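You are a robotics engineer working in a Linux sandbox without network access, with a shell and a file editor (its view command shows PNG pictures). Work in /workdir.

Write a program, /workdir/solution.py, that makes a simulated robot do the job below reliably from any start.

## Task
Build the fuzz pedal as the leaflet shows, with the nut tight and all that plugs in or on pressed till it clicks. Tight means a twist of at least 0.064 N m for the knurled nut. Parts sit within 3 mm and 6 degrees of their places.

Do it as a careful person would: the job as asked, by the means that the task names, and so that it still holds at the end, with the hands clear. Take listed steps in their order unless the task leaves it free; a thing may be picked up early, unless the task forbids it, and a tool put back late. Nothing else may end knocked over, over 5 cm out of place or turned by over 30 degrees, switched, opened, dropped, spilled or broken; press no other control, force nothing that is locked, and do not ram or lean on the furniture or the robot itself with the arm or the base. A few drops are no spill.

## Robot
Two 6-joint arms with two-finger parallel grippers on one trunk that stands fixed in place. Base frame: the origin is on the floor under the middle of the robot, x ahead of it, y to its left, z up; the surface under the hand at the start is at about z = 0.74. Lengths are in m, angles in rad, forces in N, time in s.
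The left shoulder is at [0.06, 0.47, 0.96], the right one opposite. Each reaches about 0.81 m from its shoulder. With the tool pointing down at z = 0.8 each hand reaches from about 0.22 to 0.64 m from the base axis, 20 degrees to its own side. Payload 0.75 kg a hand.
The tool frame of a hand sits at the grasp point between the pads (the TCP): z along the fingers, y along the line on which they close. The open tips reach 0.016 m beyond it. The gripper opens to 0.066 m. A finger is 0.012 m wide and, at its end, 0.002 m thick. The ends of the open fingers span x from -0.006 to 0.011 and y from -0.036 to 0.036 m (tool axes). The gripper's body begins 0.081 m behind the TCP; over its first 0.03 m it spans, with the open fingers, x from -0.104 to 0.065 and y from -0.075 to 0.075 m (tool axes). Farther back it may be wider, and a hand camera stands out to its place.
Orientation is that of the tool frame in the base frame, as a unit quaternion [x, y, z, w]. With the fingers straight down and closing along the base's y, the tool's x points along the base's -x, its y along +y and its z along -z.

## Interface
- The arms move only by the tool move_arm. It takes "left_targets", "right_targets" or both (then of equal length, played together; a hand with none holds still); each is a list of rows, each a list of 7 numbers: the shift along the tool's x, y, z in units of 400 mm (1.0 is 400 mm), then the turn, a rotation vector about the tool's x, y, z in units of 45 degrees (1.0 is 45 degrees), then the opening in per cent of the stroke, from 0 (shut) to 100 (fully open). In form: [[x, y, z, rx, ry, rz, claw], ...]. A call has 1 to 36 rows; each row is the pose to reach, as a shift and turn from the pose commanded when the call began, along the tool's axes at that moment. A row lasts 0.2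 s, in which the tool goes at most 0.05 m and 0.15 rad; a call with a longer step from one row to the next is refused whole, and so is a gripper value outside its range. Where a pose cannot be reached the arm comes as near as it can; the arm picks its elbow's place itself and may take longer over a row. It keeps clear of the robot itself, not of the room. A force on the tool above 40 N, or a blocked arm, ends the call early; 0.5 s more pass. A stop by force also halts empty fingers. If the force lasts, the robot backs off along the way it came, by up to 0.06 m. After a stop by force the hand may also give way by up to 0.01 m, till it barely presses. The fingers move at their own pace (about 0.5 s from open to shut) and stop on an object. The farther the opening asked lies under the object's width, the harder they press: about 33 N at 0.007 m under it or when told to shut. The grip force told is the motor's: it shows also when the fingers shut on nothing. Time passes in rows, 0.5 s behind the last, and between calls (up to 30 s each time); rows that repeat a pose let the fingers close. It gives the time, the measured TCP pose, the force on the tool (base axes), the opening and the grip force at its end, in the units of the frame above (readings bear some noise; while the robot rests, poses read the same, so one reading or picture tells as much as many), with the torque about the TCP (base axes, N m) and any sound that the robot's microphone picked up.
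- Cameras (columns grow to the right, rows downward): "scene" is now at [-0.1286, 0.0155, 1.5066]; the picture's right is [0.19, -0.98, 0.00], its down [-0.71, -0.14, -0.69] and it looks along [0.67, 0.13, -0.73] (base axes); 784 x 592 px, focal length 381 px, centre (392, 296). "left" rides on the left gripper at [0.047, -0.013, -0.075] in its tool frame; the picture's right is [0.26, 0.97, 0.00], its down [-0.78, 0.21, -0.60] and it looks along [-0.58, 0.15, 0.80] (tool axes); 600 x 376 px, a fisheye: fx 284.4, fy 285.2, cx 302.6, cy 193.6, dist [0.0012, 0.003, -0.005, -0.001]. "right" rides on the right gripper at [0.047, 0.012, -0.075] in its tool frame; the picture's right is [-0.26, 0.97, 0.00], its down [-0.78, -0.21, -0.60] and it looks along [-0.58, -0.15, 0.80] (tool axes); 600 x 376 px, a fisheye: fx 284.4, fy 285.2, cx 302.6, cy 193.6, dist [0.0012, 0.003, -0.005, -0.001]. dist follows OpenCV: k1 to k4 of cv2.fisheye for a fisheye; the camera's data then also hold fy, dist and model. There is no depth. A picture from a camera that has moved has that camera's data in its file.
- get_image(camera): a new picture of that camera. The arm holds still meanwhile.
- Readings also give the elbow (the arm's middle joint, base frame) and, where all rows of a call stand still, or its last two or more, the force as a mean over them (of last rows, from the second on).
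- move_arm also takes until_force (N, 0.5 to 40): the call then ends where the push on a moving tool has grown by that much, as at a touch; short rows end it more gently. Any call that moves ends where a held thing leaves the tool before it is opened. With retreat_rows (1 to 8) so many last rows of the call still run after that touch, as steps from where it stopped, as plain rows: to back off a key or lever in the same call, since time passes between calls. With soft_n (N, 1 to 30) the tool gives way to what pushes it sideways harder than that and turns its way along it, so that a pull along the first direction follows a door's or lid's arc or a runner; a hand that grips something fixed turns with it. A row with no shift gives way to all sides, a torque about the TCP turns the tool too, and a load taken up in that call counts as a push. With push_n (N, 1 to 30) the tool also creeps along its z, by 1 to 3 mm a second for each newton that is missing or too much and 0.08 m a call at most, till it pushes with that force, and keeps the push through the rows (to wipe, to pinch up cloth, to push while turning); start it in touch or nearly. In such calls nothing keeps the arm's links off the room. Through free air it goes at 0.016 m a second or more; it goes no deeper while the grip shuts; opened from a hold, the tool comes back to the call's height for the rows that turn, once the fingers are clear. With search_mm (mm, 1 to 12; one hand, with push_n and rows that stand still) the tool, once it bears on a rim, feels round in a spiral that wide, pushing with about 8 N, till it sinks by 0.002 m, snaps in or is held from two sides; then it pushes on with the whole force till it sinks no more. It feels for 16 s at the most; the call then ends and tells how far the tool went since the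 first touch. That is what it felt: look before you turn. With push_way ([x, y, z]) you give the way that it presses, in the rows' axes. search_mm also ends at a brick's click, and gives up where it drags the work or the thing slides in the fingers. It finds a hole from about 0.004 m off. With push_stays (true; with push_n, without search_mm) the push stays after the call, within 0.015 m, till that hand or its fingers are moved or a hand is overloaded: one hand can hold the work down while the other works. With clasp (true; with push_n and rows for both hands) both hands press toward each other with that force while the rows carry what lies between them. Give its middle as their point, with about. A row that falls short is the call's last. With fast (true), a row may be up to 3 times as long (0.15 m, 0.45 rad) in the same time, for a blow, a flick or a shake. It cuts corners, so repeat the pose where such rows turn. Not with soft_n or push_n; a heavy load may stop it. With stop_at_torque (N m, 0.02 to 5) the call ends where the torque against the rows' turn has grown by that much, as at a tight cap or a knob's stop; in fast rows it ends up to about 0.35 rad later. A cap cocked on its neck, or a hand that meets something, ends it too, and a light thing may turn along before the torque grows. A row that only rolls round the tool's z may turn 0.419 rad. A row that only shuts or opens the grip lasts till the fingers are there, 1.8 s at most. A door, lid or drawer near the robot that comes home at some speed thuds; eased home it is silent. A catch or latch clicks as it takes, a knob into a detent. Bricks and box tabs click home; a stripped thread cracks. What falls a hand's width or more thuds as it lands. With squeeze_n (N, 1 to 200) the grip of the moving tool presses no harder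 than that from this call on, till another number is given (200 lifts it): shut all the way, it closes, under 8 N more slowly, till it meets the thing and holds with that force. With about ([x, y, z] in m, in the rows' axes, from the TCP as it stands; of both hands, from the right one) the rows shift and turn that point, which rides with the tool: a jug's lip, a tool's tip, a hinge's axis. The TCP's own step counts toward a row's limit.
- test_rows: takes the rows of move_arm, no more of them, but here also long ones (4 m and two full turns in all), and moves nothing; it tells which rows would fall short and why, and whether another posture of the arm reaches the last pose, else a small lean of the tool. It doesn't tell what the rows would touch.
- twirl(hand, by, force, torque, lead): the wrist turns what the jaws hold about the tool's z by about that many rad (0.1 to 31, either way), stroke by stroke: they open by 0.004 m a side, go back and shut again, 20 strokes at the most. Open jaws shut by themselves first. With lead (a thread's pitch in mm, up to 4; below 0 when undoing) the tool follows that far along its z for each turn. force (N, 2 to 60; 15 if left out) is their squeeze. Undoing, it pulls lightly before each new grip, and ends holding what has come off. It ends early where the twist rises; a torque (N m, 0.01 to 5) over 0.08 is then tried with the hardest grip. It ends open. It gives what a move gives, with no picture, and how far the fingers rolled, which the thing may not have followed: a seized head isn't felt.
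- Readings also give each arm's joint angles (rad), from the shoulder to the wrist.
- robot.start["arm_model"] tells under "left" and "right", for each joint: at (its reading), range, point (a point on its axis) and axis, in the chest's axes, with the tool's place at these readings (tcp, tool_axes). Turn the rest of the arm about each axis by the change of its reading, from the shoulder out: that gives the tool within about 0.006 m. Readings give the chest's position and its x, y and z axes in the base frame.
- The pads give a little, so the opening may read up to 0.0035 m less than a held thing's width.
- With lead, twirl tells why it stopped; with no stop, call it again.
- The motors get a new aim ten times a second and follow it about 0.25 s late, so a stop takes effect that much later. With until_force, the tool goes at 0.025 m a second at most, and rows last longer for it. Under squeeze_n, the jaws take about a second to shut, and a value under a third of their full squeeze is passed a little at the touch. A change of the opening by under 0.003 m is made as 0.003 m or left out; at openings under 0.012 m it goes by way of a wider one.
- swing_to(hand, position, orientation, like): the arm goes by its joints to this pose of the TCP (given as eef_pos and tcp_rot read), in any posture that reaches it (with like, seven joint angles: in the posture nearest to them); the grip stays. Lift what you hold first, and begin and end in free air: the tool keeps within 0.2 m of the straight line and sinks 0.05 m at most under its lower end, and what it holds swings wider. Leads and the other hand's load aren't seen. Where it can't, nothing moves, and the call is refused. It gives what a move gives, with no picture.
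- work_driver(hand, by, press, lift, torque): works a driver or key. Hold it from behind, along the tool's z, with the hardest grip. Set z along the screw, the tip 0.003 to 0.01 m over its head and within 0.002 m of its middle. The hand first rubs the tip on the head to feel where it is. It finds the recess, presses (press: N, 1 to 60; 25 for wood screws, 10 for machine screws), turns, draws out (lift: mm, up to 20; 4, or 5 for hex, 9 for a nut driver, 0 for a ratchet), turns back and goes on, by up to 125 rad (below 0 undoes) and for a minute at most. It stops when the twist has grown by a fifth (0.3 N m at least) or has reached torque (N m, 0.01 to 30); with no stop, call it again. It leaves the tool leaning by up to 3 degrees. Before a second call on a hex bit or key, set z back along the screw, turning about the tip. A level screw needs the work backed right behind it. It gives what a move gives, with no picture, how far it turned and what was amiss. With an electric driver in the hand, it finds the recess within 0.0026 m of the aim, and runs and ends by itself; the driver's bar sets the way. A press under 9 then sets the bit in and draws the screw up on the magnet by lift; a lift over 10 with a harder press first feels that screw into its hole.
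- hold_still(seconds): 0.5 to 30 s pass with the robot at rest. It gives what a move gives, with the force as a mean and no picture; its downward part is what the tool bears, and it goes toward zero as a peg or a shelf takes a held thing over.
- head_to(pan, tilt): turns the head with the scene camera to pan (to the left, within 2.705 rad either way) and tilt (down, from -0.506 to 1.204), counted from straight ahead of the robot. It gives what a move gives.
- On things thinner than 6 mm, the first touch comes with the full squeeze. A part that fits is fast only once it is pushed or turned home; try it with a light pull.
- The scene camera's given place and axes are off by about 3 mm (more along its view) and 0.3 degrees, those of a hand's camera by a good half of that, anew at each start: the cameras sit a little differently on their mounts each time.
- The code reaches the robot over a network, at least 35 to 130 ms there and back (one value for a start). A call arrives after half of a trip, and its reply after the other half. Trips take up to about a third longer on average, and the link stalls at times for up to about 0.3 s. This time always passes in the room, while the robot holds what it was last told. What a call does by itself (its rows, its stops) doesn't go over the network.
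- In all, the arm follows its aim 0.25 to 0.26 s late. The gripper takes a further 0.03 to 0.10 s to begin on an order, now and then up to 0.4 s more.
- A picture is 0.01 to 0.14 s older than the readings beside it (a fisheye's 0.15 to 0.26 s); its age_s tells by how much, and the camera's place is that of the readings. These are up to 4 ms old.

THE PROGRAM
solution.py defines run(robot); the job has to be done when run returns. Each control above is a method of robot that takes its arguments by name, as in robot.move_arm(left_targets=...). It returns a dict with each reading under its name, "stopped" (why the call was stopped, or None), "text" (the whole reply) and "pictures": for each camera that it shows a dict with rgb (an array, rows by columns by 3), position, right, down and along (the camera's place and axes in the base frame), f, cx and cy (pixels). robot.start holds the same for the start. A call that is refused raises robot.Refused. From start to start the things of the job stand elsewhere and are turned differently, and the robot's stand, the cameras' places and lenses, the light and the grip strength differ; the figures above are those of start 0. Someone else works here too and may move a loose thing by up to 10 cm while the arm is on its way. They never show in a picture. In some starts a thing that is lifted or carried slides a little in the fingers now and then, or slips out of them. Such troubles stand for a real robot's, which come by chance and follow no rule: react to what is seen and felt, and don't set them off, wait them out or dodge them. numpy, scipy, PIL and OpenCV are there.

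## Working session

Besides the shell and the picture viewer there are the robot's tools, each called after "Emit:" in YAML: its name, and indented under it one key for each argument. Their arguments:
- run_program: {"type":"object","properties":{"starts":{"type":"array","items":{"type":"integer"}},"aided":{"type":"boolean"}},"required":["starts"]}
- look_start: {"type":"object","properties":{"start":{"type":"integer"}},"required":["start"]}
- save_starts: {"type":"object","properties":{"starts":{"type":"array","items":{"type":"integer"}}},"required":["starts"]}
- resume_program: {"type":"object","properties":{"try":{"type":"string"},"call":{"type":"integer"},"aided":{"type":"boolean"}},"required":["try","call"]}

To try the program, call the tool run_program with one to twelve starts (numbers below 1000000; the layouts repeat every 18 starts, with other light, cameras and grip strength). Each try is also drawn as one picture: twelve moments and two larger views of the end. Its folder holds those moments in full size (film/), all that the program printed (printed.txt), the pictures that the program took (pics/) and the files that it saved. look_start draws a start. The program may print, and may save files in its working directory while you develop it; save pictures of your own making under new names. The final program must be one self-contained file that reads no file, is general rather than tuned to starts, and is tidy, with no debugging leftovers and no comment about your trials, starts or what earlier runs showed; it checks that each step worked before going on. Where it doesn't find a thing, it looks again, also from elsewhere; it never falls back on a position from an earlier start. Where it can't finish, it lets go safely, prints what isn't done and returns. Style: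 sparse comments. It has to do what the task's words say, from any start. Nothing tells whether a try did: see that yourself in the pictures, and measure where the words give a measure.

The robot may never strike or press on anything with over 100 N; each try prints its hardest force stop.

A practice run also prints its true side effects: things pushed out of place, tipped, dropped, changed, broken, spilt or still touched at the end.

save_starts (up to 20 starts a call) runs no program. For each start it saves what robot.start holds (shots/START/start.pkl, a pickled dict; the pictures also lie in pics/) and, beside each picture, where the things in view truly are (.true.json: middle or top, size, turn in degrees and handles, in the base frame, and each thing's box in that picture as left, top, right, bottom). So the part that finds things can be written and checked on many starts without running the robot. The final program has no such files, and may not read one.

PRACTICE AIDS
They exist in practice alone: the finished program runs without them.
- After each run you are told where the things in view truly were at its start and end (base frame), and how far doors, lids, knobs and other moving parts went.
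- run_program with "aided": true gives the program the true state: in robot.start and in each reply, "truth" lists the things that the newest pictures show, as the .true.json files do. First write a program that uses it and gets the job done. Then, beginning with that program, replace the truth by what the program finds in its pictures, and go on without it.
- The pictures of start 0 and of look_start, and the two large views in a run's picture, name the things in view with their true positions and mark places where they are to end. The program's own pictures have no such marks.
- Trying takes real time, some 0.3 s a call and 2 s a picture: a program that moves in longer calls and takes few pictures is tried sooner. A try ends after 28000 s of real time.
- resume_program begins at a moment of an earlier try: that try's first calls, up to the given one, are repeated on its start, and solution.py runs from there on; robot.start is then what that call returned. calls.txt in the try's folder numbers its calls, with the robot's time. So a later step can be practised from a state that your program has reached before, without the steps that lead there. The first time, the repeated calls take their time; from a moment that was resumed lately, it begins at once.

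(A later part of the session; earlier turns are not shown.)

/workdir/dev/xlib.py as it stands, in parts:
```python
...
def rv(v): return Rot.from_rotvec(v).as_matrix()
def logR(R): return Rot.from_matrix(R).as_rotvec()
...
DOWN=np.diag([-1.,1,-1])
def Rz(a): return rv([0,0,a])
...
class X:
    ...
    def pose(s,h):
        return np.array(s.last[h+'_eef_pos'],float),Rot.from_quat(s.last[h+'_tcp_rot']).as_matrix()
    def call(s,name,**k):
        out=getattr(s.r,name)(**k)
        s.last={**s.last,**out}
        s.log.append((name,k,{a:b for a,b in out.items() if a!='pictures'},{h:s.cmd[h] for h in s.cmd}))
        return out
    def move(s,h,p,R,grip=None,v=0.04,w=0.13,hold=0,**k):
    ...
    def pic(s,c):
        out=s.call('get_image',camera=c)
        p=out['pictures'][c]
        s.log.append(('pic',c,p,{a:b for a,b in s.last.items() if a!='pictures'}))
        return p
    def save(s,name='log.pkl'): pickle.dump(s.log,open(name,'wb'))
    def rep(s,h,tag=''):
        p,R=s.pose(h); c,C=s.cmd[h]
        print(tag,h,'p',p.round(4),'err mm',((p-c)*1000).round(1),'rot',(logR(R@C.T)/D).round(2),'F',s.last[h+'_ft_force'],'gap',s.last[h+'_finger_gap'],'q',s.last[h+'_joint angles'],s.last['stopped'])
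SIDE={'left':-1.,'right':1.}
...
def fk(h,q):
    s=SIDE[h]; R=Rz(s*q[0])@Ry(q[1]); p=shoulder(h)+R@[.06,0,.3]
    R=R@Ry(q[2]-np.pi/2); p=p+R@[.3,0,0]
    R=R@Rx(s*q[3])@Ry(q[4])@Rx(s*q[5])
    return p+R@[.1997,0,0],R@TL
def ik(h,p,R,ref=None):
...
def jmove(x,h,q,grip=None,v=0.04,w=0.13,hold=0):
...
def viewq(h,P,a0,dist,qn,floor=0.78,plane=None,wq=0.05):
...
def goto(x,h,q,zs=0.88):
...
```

View /workdir/pics/m.png

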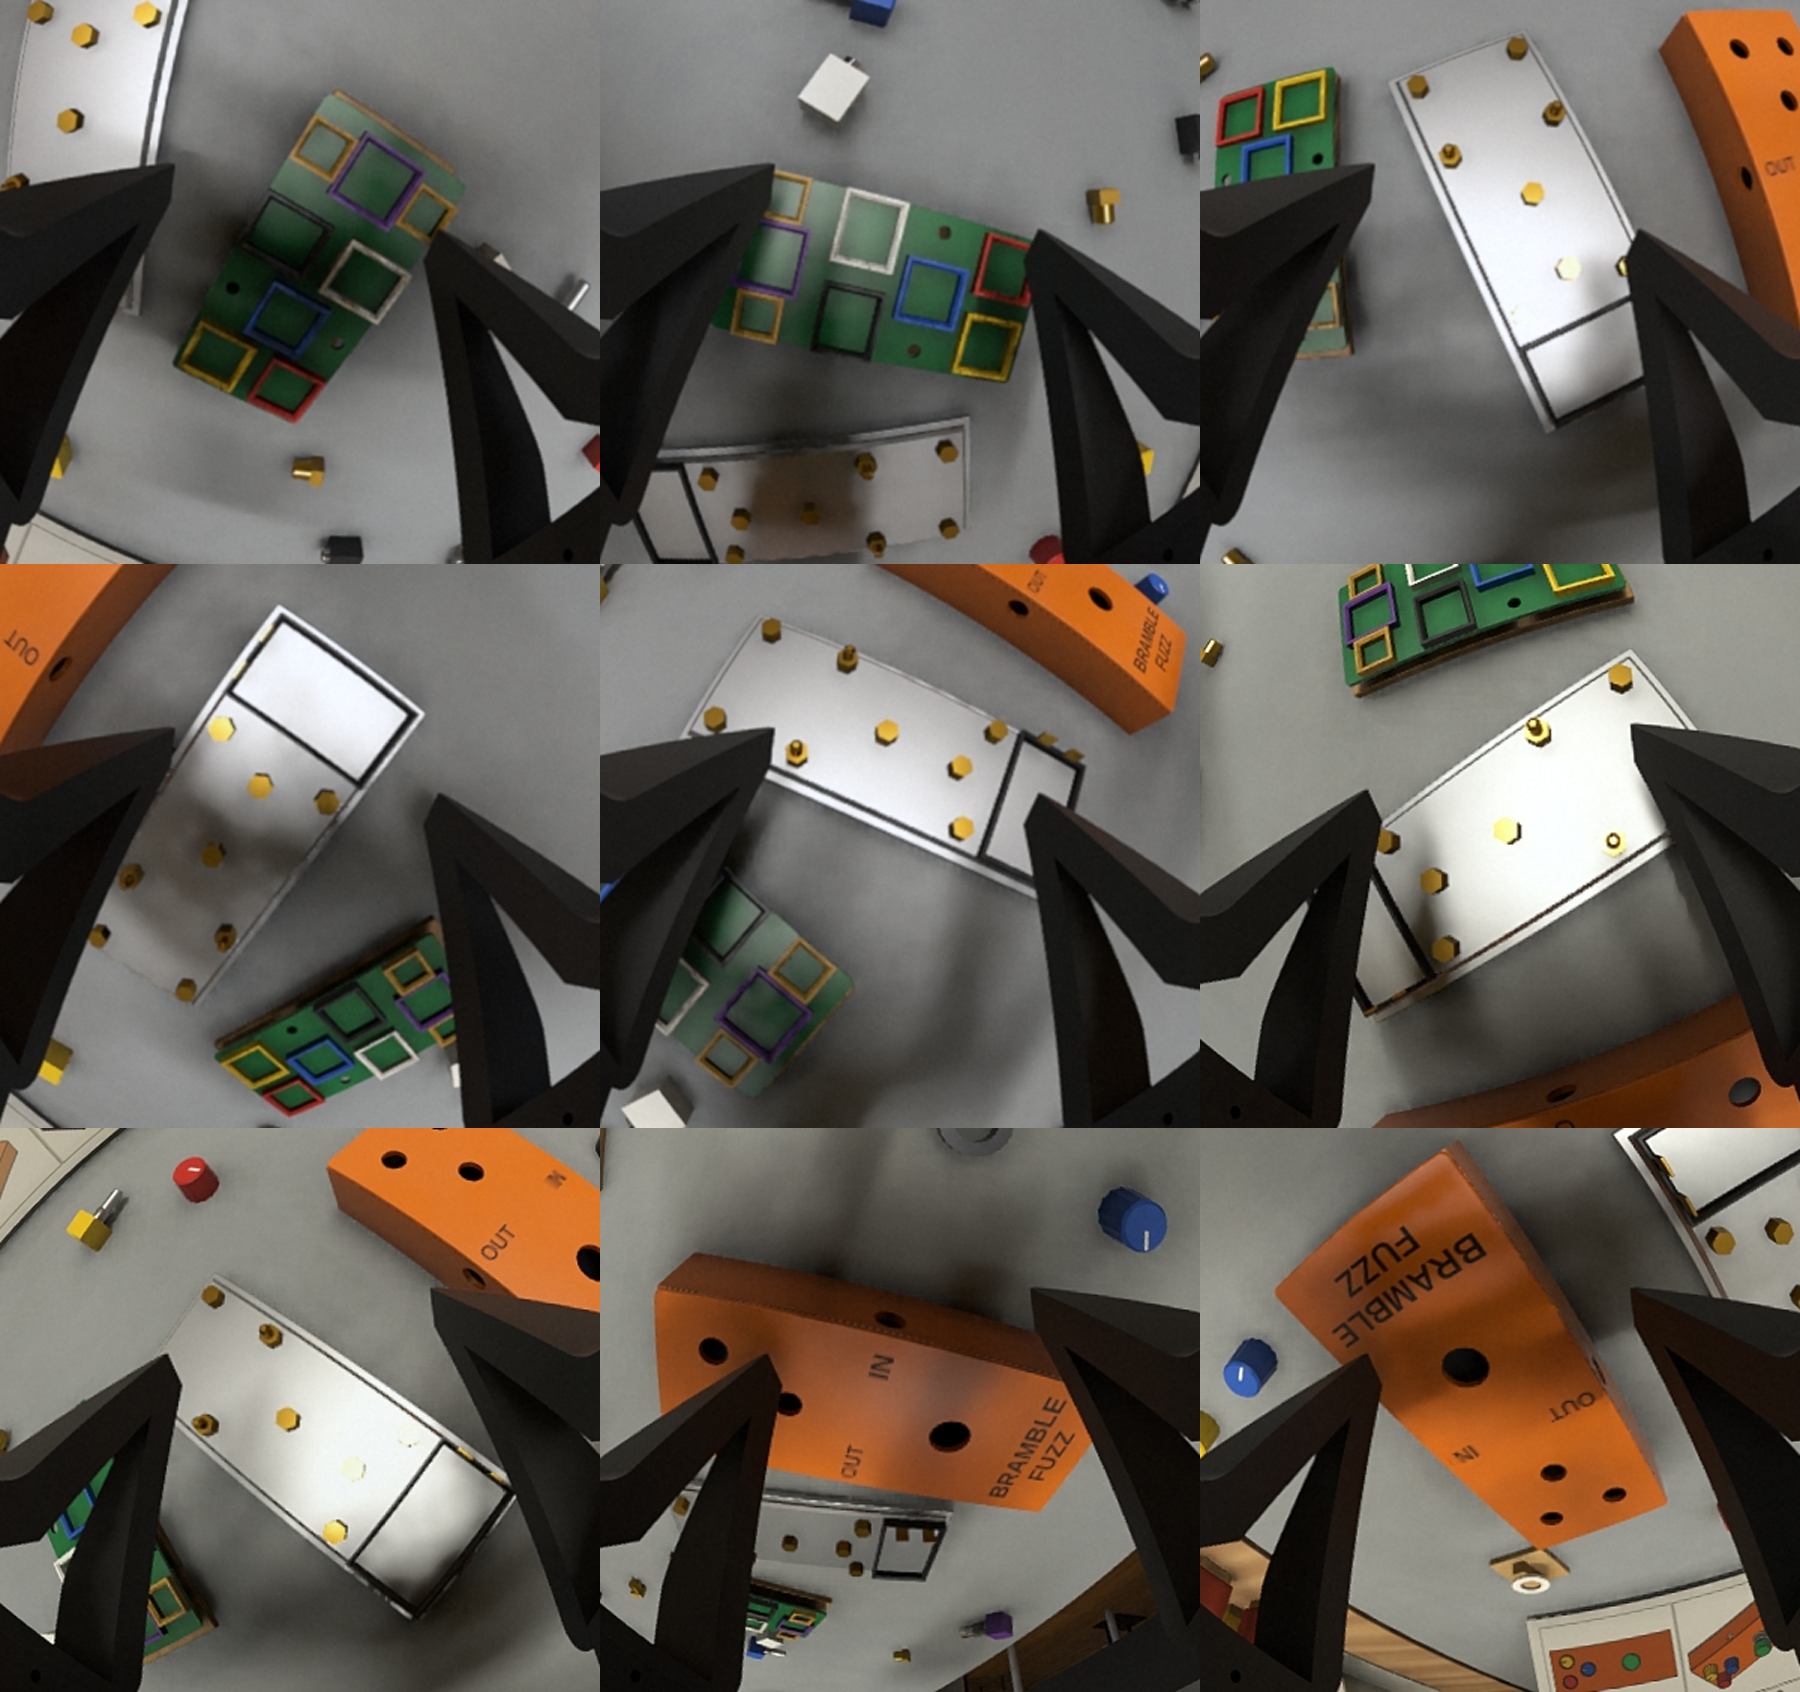

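```bash
cd /workdir; cat > dev/rect.py <<'EOF'
import sys; sys.path.insert(0,'/workdir/dev')
from xlib import *
def proj(c,P,R=None,p=None):
    R=np.array([c['right'],c['down'],c['along']]).T if R is None else R
    p=c['position'] if p is None else p
    X=(P-p)@R
    if 'dist' in c:
        r=np.hypot(X[...,0],X[...,1])+1e-12; t=np.arctan2(r,X[...,2]); k=c['dist']
        s=t*(1+k[0]*t**2+k[1]*t**4+k[2]*t**6+k[3]*t**8)/r
    else: s=1/X[...,2]
    return np.stack([c['cx']+c['f']*s*X[...,0],c['cy']+c.get('fy',c['f'])*s*X[...,1]],-1)
def rect(c,o,yaw,w,h,s=5,R=None,p=None):
    xs=(np.arange(w*s)+.5)/s-w/2; ys=h/2-(np.arange(h*s)+.5)/s
    G=np.stack([*np.meshgrid(xs,ys),np.zeros((h*s,w*s))],-1)/1000@Rz(yaw*D).T+o
    uv=proj(c,G,R,p).astype(np.float32)
    im=cv2.remap(c['rgb'][:,:,::-1],uv[...,0],uv[...,1],cv2.INTER_CUBIC)
    for x in range(-w//20*10,w//2+1,10):
        for y in range(-h//20*10,h//2+1,10):
            cv2.circle(im,(int((x+w/2)*s),int((h/2-y)*s)),3 if x==y==0 else 1,(255,0,255),-1)
    return im
def pics(run): return [l[2] for l in pickle.load(open(f'/workdir/runs/{run}/log.pkl','rb')) if l[0]=='pic']
EOF
python3 -c "
import sys; sys.path.insert(0,'dev')
from rect import *
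P=pics('004_start0')
o=[rect(P[i],np.array([.467,.1,.759]),-98,90,170,4) for i in (0,1)]+[rect(P[i],np.array([.441,.007,.748]),-79,90,170,4) for i in (24,28)]+[rect(P[i],np.array([.431,-.1,.77]),-86,90,170,4) for i in (32,)]
cv2.imwrite('pics/m.png',np.hstack(o))
"
```

```text
(no output)
```

View /workdir/pics/m.png

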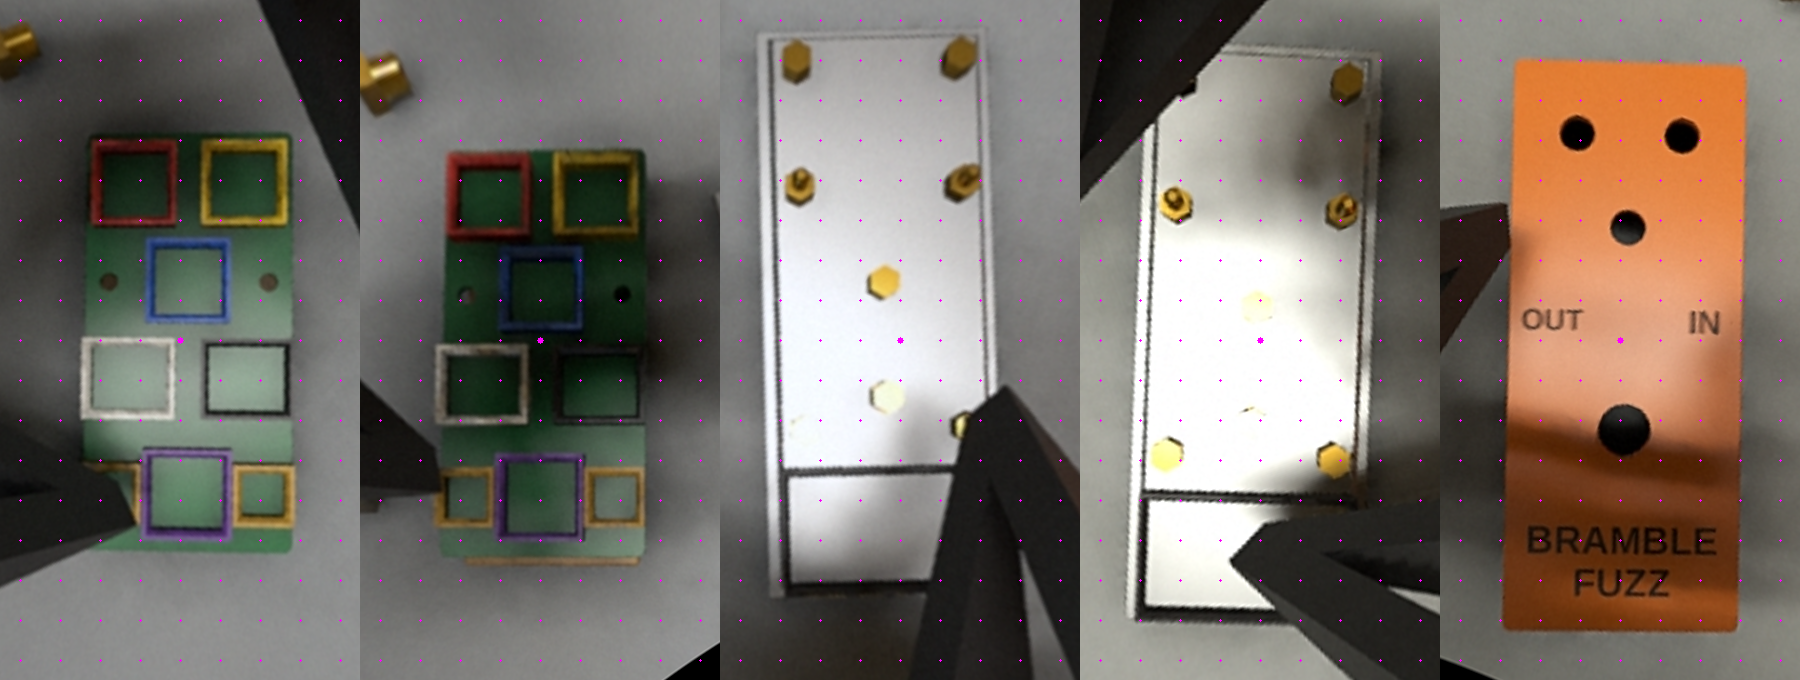

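```bash
mkdir -p /workdir/src; cd /workdir; cat > src/a_geom.py <<'EOF'
"""Builds the fuzz pedal with two arms, steering by models of the parts fitted to the camera pictures."""
import itertools

import cv2
import numpy as np
from scipy import ndimage
from scipy.spatial.transform import Rotation

MM = 1e-3
DEG = np.pi / 180
TABLE = 0.74
UP = np.array([0.0, 0.0, 1.0])
HANDS = ("left", "right")


# ---------------------------------------------------------------- geometry

def unit(v):
    v = np.asarray(v, float)
    return v / (np.linalg.norm(v, axis=-1, keepdims=True) + 1e-12)


def rot(v):
    return cv2.Rodrigues(np.array(v, float))[0]


def rotvec(R):
    return Rotation.from_matrix(R).as_rotvec()


def rot_x(a):
    return rot([a, 0, 0])


def rot_y(a):
    return rot([0, a, 0])


def rot_z(a):
    return rot([0, 0, a])


def pose(p=(0, 0, 0), R=np.eye(3)):
    T = np.eye(4)
    T[:3, :3], T[:3, 3] = R, p
    return T


def inv(T):
    return pose(-T[:3, :3].T @ T[:3, 3], T[:3, :3].T)


def apply(T, points):
    return np.asarray(points) @ T[:3, :3].T + T[:3, 3]


def nudge(T, d):
    """T shifted by d[:3] and turned by d[3:] about its own origin, in the parent's axes."""
    return pose(T[:3, 3] + d[:3], rot(d[3:]) @ T[:3, :3])


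def offset(T, ref):
    """The nudge that takes ref to T."""
    return np.r_[T[:3, 3] - ref[:3, 3], rotvec(T[:3, :3] @ ref[:3, :3].T)]


def raised(T, dz):
    return nudge(T, np.array([0, 0, dz, 0, 0, 0]))


def heading(v):
    return np.arctan2(v[1], v[0])


def wrap(a):
    return (a + np.pi) % (2 * np.pi) - np.pi


def angle_between(a, b):
    return np.arccos(np.clip(unit(a) @ unit(b), -1, 1))

EOF
cat > src/b_model.py <<'EOF'

# ---------------------------------------------------------------- solid models (mm)

class Prism:
    """A convex solid between two polygons; trust weighs its outline in fits."""

    def __init__(self, low, high, colour, trust=1.0, creases=False):
        n = len(low)
        self.colour, self.trust, self.creases = colour, trust, creases
        self.points = np.vstack([low, high]) * MM
        faces = [[i, (i + 1) % n, (i + 1) % n + n, i + n] for i in range(n)] + [range(n), range(n, 2 * n)]
        self.centre = self.points.mean(0)
        self.radius = np.linalg.norm(self.points - self.centre, axis=1).max()
        planes = []
        for face in faces:
            ring = self.points[list(face)]
            middle = ring.mean(0)
            normal = unit(np.cross(ring - middle, np.roll(ring, -1, 0) - middle).sum(0) / MM ** 2)
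            normal *= np.sign(normal @ (middle - self.centre))
            planes.append([*normal, normal @ middle])
        self.planes = np.array(planes)
        self.edges = np.array([e for i in range(n) for e in (
            (i, (i + 1) % n, i, n), (i + n, (i + 1) % n + n, i, n + 1), (i, i + n, i, (i - 1) % n))])


def box(x, y, z0, z1, wx, wy, colour, **kw):
    ring = np.array([[-1, -1], [1, -1], [1, 1], [-1, 1]]) * [wx / 2, wy / 2] + [x, y]
    return Prism(np.c_[ring, [z0] * 4], np.c_[ring, [z1] * 4], colour, **kw)


def disc(x, y, z0, z1, width, colour, top=None, sides=20, turn=np.eye(3), **kw):
    a = np.arange(sides) * 2 * np.pi / sides
    ring = np.c_[np.cos(a), np.sin(a)] / (1 + np.cos(np.pi / sides))
    return Prism(np.c_[ring * width + [x, y], [z0] * sides] @ turn.T,
                 np.c_[ring * (top or width) + [x, y], [z1] * sides] @ turn.T, colour, **kw)


def frame(x, y, z0, z1, wx, wy, wall, colour, **kw):
    return ([box(x + s * (wx - wall) / 2, y, z0, z1, wall, wy, colour, **kw) for s in (-1, 1)] +
            [box(x, y + s * (wy - wall) / 2, z0, z1, wx - 2 * wall, wall, colour, **kw) for s in (-1, 1)])


class Model:
    """A set of prisms, packed for ray casting and for sampling its edges."""

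    def __init__(self, prisms):
        self.prisms = prisms
        first = np.cumsum([0] + [len(p.points) for p in prisms])
        self.points = np.vstack([p.points for p in prisms])
        self.edges = np.vstack([p.edges[:, :2] + k for p, k in zip(prisms, first)])
        self.normals = np.vstack([p.planes[p.edges[:, 2:], :3] for p in prisms])
        self.owner = np.concatenate([[i] * len(p.edges) for i, p in enumerate(prisms)])
        most = max(len(p.planes) for p in prisms)
        self.planes = np.array([np.resize(p.planes, (most, 4)) for p in prisms])
        self.centres = np.array([p.centre for p in prisms])
        self.radii = np.array([p.radius for p in prisms])
        self.colours = np.array([COLOURS.index(p.colour) for p in prisms])
        self.trust = np.array([p.trust for p in prisms])
        self.creases = np.array([p.creases for p in prisms])
        self.low, self.high = self.points.min(0), self.points.max(0)
        self.centre = (self.low + self.high) / 2
        self.radius = np.linalg.norm(self.points - self.centre, axis=1).max()

    def cast(self, origin, rays):
        """Depth and prism index (-1: none) of each ray's first hit."""
        depth, index = np.full(len(rays), np.inf), np.full(len(rays), -1)
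        to = self.centres - origin
        ray, k = np.nonzero((to ** 2).sum(1) - np.maximum(rays @ to.T, 0) ** 2 < self.radii ** 2)
        if len(ray):
            gap = (self.planes[..., 3] - self.planes[..., :3] @ origin)[k]
            slope = np.einsum("nkj,nj->nk", self.planes[k, :, :3], rays[ray])
            t = gap / np.where(slope == 0, 1e-12, slope)
            enter, leave = np.where(slope < 0, t, 0).max(1), np.where(slope >= 0, t, np.inf).min(1)
            hit = np.nonzero(enter < leave)[0]
            hit = hit[np.argsort(-enter[hit])]
            depth[ray[hit]], index[ray[hit]] = enter[hit], k[hit]
        return depth, index


class Body:
    """A model at a pose."""

    def __init__(self, name, model, T):
        self.name, self.model, self.T = name, model, T

    @property
    def centre(self):
        return apply(self.T, self.model.centre)

    def at(self, T):
        return Body(self.name, self.model, T)


def cast(bodies, origin, rays):
    """Depth, body index and prism index of each ray's first hit."""
    depth, which, prism = np.full(len(rays), np.inf), np.full(len(rays), -1), np.full(len(rays), -1)
    for i, body in enumerate(bodies):
        to = body.centre - origin
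        near = np.nonzero(to @ to - np.maximum(rays @ to, 0) ** 2 < body.model.radius ** 2)[0]
        if len(near):
            d, k = body.model.cast(apply(inv(body.T), origin), rays[near] @ body.T[:3, :3])
            nearer = d < depth[near]
            near = near[nearer]
            depth[near], which[near], prism[near] = d[nearer], i, k[nearer]
    return depth, which, prism

EOF
python3 -c "
import sys; sys.path.insert(0,'dev')
from rect import *
o=[]
for s in range(18):
    d=pickle.load(open(f'shots/{s}/start.pkl','rb'))
    im=rect(d['pictures']['scene'],np.array([.45,0,.74]),-90,1200,700,1)
    o.append(cv2.resize(im,None,fx=.41,fy=.41,interpolation=cv2.INTER_AREA))
o+=[o[0]*0]*2
cv2.imwrite('pics/m.png',np.vstack([np.hstack(o[i:i+4]) for i in range(0,20,4)]))
"
```

```text
(no output)
```

View /workdir/pics/m.png

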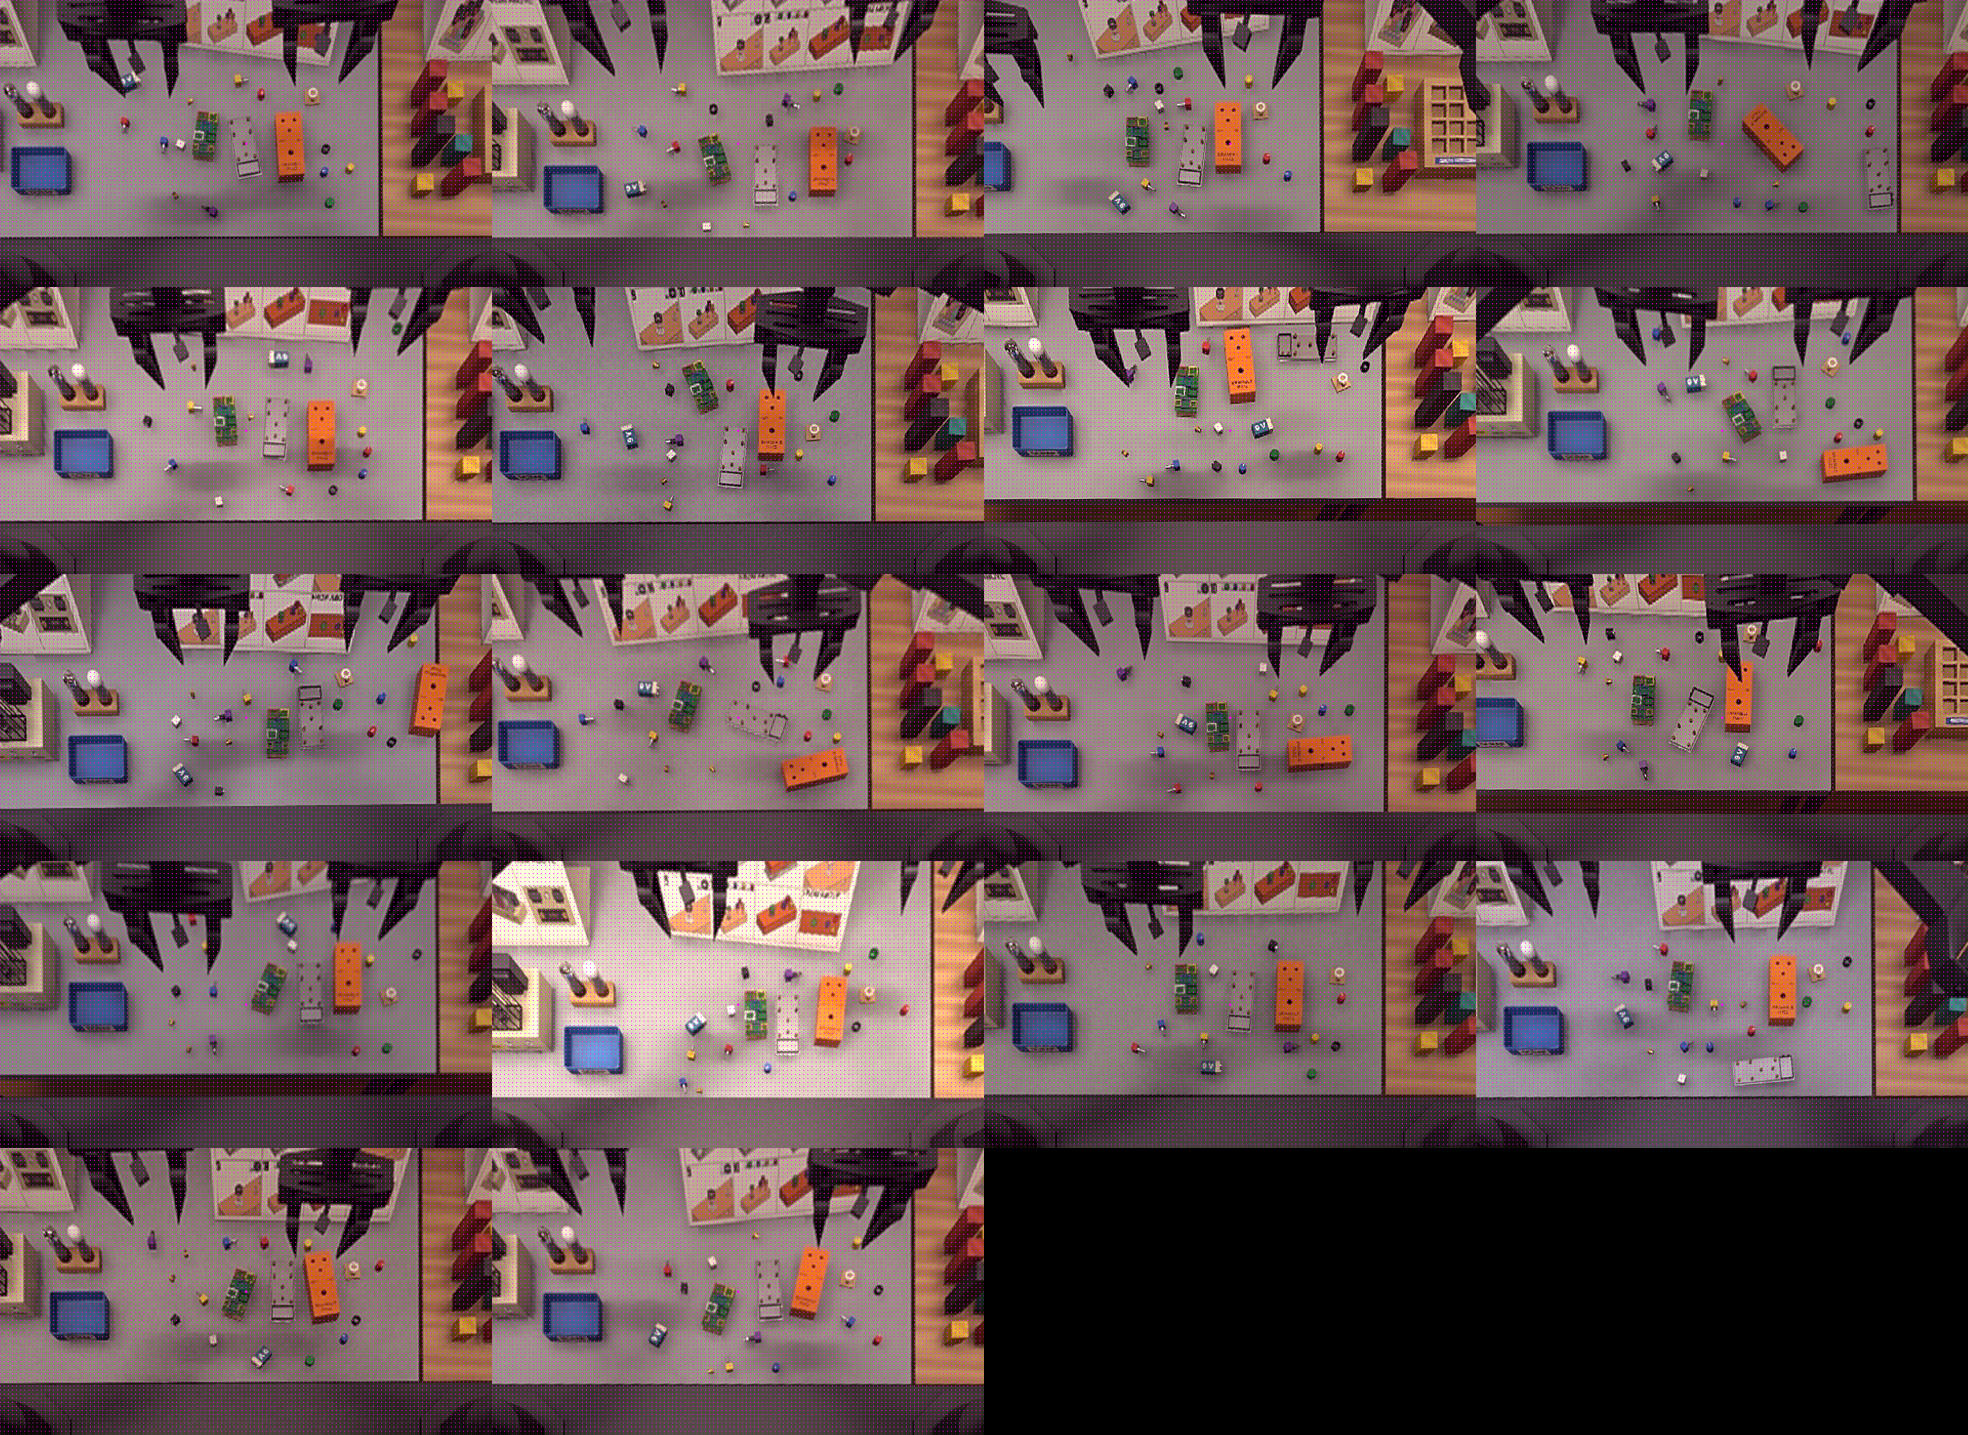

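```bash
cd /workdir; cat > dev/e3.py <<'EOF'
def run(robot):
    x=X(robot)
    # fingers at several openings
    ql=ik('left',np.array([.33,.14,.86]),DOWN@Rz(0)); qr=ik('right',np.array([.33,-.16,.86]),DOWN)
    goto(x,'left',ql); goto(x,'right',qr)
    for g in (100,75,50,25,12,0,100):
        x.grip={'left':float(g),'right':float(g)}
        row=[[0,0,0,0,0,0,float(g)]]*2
        o=x.call('move_arm',left_targets=row,right_targets=row)
        print(g,o['left_finger_gap'],o['right_finger_gap'],o['left_grip_force'],o['time_s'])
        x.pic('left'); x.pic('right')
    # right camera looks at left gripper
    P=np.array([.33,.14,.90])
    q=viewq('right',P,np.array([0,1.,0]),0.26,qr,0.80); goto(x,'right',q)
    for yaw in (0,-45,-90,-135,45,90):
        jmove(x,'left',ik('left',np.array([.33,.14,.86]),Rz(yaw*D)@DOWN)); x.pic('right')
    goto(x,'right',qr); goto(x,'left',ql)
    # small steps
    h='right'; p0=np.array([.36,-.1,.84]); x.move(h,p0,DOWN,hold=2)
    rng=np.random.default_rng(0)
    for ax in range(6):
        for v in [1,2,3,4,5,6,8,10,9,8,7,6,5,4,3,2,0,-2,-4,-6,-10,-9,-8,-7,-6,-4,-2,0]:
            d=np.zeros(6); d[ax]=v
            x.move(h,p0+d[:3]/1000,rv(d[3:]*D*.5)@DOWN)
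    for i in range(60):
        d=rng.normal(size=6)*rng.choice([1,3,10])
        x.move(h,p0+d[:3]/1000,rv(d[3:]*D*.5)@DOWN)
        if i%10==0: x.call('hold_still',seconds=1.0)
    x.save()
EOF
cat dev/xlib.py dev/e3.py > solution.py
```

```text
(no output)
```

Emit:
run_program:
  starts: [0]

```text
start 0: the program ran to its end; ended at 235 s after 280 calls; force stops 0; side effects: none; picture: runs/005_start0/film.png
truly, at the start (base frame, m): pedal base middle [0.441, 0.007, 0.75], turned -79.0 degrees; pedal cover middle [0.431, -0.1, 0.755], turned -86.0 degrees; switch washer middle [0.564, -0.158, 0.754], turned -86.0 degrees; circuit board middle [0.467, 0.1, 0.756], turned -98.0 degrees; pedal battery middle [0.597, 0.282, 0.748], turned -66.0 degrees; transistor middle [0.553, 0.138, 0.745], turned -74.0 degrees; transistor middle [0.325, 0.175, 0.745], turned 33.0 degrees; white jack socket middle [0.444, 0.162, 0.747], turned -116.0 degrees; black jack socket middle [0.609, 0.182, 0.747], turned -76.0 degrees; red potentiometer middle [0.49, 0.297, 0.748], turned 168.0 degrees; yellow potentiometer middle [0.601, 0.013, 0.748], turned -77.0 degrees; blue potentiometer middle [0.442, 0.202, 0.748], turned 172.0 degrees; foot switch middle [0.288, 0.092, 0.748], turned 58.0 degrees; knurled nut middle [0.436, -0.19, 0.744], turned -104.0 degrees; red knob middle [0.567, -0.034, 0.748], turned 116.0 degrees; yellow knob middle [0.386, -0.247, 0.748], turned 43.0 degrees
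truly, at the end (base frame, m): pedal base middle [0.441, 0.007, 0.75], turned -79.0 degrees; pedal cover middle [0.431, -0.1, 0.755], turned -86.0 degrees; switch washer middle [0.564, -0.158, 0.754], turned -86.0 degrees; circuit board middle [0.467, 0.1, 0.756], turned -98.0 degrees; pedal battery middle [0.597, 0.282, 0.748], turned -66.0 degrees; transistor middle [0.553, 0.138, 0.745], turned -74.0 degrees; transistor middle [0.325, 0.175, 0.745], turned 33.0 degrees; white jack socket middle [0.444, 0.162, 0.747], turned -116.0 degrees; black jack socket middle [0.609, 0.182, 0.747], turned -76.0 degrees; red potentiometer middle [0.49, 0.297, 0.748], turned 168.0 degrees; yellow potentiometer middle [0.601, 0.013, 0.748], turned -77.0 degrees; blue potentiometer middle [0.442, 0.202, 0.748], turned 172.0 degrees; foot switch middle [0.288, 0.092, 0.748], turned 58.0 degrees; knurled nut middle [0.436, -0.19, 0.744], turned -104.0 degrees; red knob middle [0.567, -0.034, 0.748], turned 116.0 degrees; yellow knob middle [0.386, -0.247, 0.748], turned 43.0 degrees
100 0.066 0.066 0.0 4.5
75 0.0499 0.0499 0.0 5.7
50 0.0329 0.0329 0.1 7.2
25 0.0161 0.017 0.0 8.4
12 0.0081 0.0081 0.0 9.7
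0 0.0 0.0 25.4 11.0
100 0.066 0.066 0.1 12.4
```

```bash
cd /workdir; python3 -c "
import sys; sys.path.insert(0,'dev')
from rect import *
P=pics('005_start0')
def crop(c,s,w,hh):
    im=c['rgb'][:,:,::-1]
    ang=np.degrees(np.arctan2(c['right'][2],-c['down'][2]))
    M=cv2.getRotationMatrix2D((c['cx'],c['cy']),ang,s); M[:,2]+=np.array([w/2,hh/2])-np.array([c['cx'],c['cy']])
    return cv2.warpAffine(im,M,(w,hh),flags=cv2.INTER_CUBIC)
g=lambda a:(255*(a/255)**.55).astype('u1')
out=[g(P[i]['rgb'][:,:,::-1]) for i in (0,4,10)]+[g(crop(P[i],2,600,376)) for i in range(14,20)]
cv2.imwrite('pics/m.png',np.vstack([np.hstack(out[i:i+3]) for i in range(0,len(out),3)]))
"
```

```text
(no output)
```

View /workdir/pics/m.png

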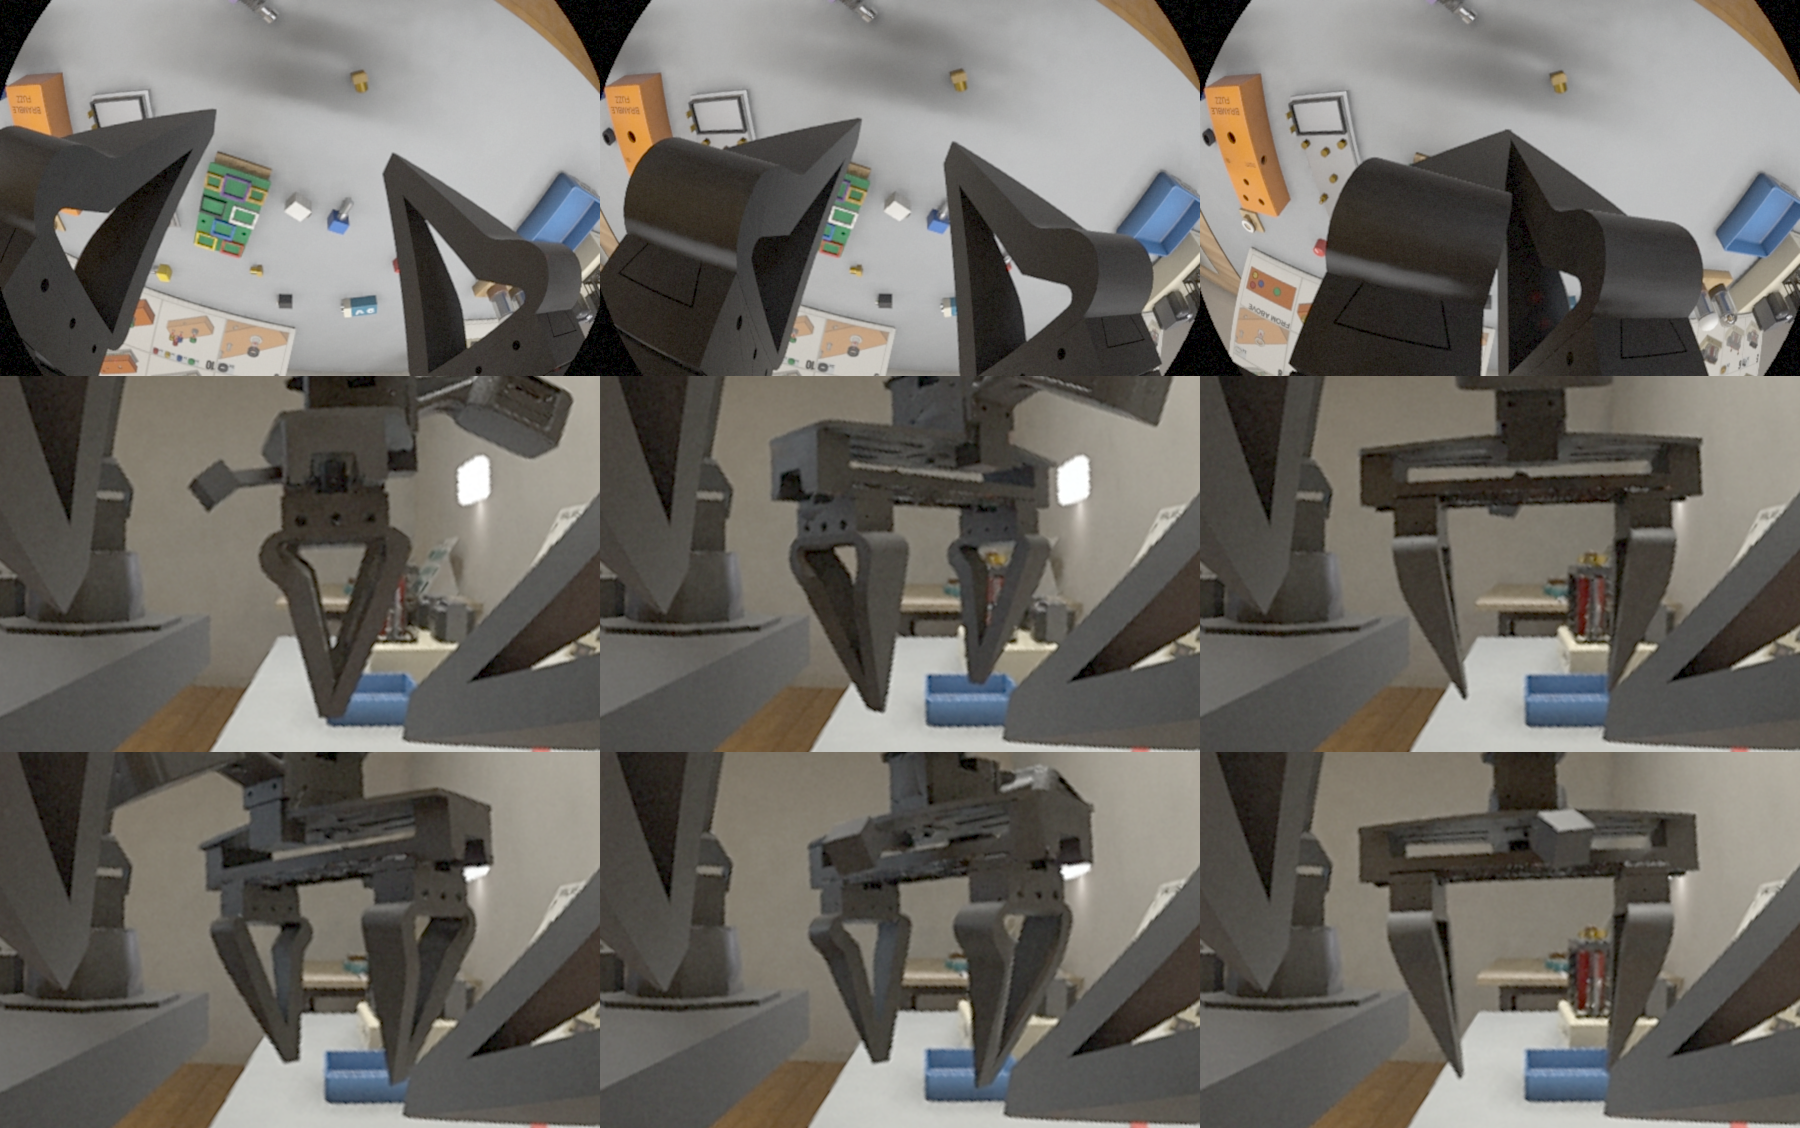

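```bash
cd /workdir; cat > dev/fr.py <<'EOF'
import sys; sys.path.insert(0,'dev')
from rect import *
np.set_printoptions(precision=1,suppress=True,linewidth=200)
L=pickle.load(open('runs/005_start0/log.pkl','rb'))
L=[l for l in L if l[0] in('move_arm','hold_still')][-234:]
h='right'
Q=[];C=[];T=[]
for l in L:
    r=l[2]; p=np.array(r[h+'_eef_pos']); R=Rot.from_quat(r[h+'_tcp_rot']).as_matrix()
    Q.append(ik(h,p,R)); C.append(ik(h,*l[3][h])); 
    q=Q[-1]; J=np.zeros((6,6)); p0,R0=fk(h,q)
    for j in range(6):
        e=np.zeros(6); e[j]=1e-5; p1,R1=fk(h,q+e); J[:3,j]=(p1-p0)/1e-5; J[3:,j]=logR(R1@R0.T)/1e-5
    T.append(J.T@np.r_[r[h+'_ft_force'],r[h+'_moment']])
Q=np.array(Q);C=np.array(C);T=np.array(T)
W,H=1800,190
im=np.full((H*6,W,3),255,'u1')
for j in range(6):
    m=np.median(C[:,j]); s=H/2/max(np.abs(C[:,j]-m).max(),0.02)
    for A,col in((C[:,j]-m,(255,0,0)),(Q[:,j]-m,(0,0,255))):
        pts=np.c_[np.arange(len(A))*W/len(A),H*j+H/2-A*s].astype(int)
        cv2.polylines(im,[pts],False,col,1,cv2.LINE_AA)
    cv2.putText(im,f'q{j} range {H/2/s*1000:.0f} mrad',(5,H*j+15),0,.5,(0,0,0))
    e=(C-Q)[:,j]; k=np.polyfit(e,T[:,j],1)
    print(j,'err pct mrad',np.percentile(e,[2,15,50,85,98])*1000,'torque fit %.1f %.2f resid %.3f'%(k[0],k[1],np.std(T[:,j]-np.polyval(k,e))))
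cv2.imwrite('pics/m.png',im)
print([round(l[2]['time_s'],1) for l in L[:12]])
EOF
python3 dev/fr.py
```

```text
0 err pct mrad [-7.6 -4.8  0.4  6.8  9.7] torque fit -14.0 0.01 resid 0.271
1 err pct mrad [-21.1 -16.3   0.1   8.5  11.2] torque fit 2.5 0.13 resid 0.441
2 err pct mrad [-12.7  -8.4  -0.   10.1  15.8] torque fit -127.4 0.25 resid 0.575
3 err pct mrad [-9.2 -4.9 -1.7  0.7  5.3] torque fit 6.3 0.01 resid 0.115
4 err pct mrad [-11.8  -5.2  -1.4   3.3   6.3] torque fit 50.4 0.12 resid 0.709
5 err pct mrad [-11.2  -6.4   0.5   7.2  11. ] torque fit -4.8 -0.00 resid 0.033
[47.6, 48.3, 49.1, 49.9, 50.6, 51.4, 52.1, 52.9, 53.6, 54.4, 55.1, 55.9]
```

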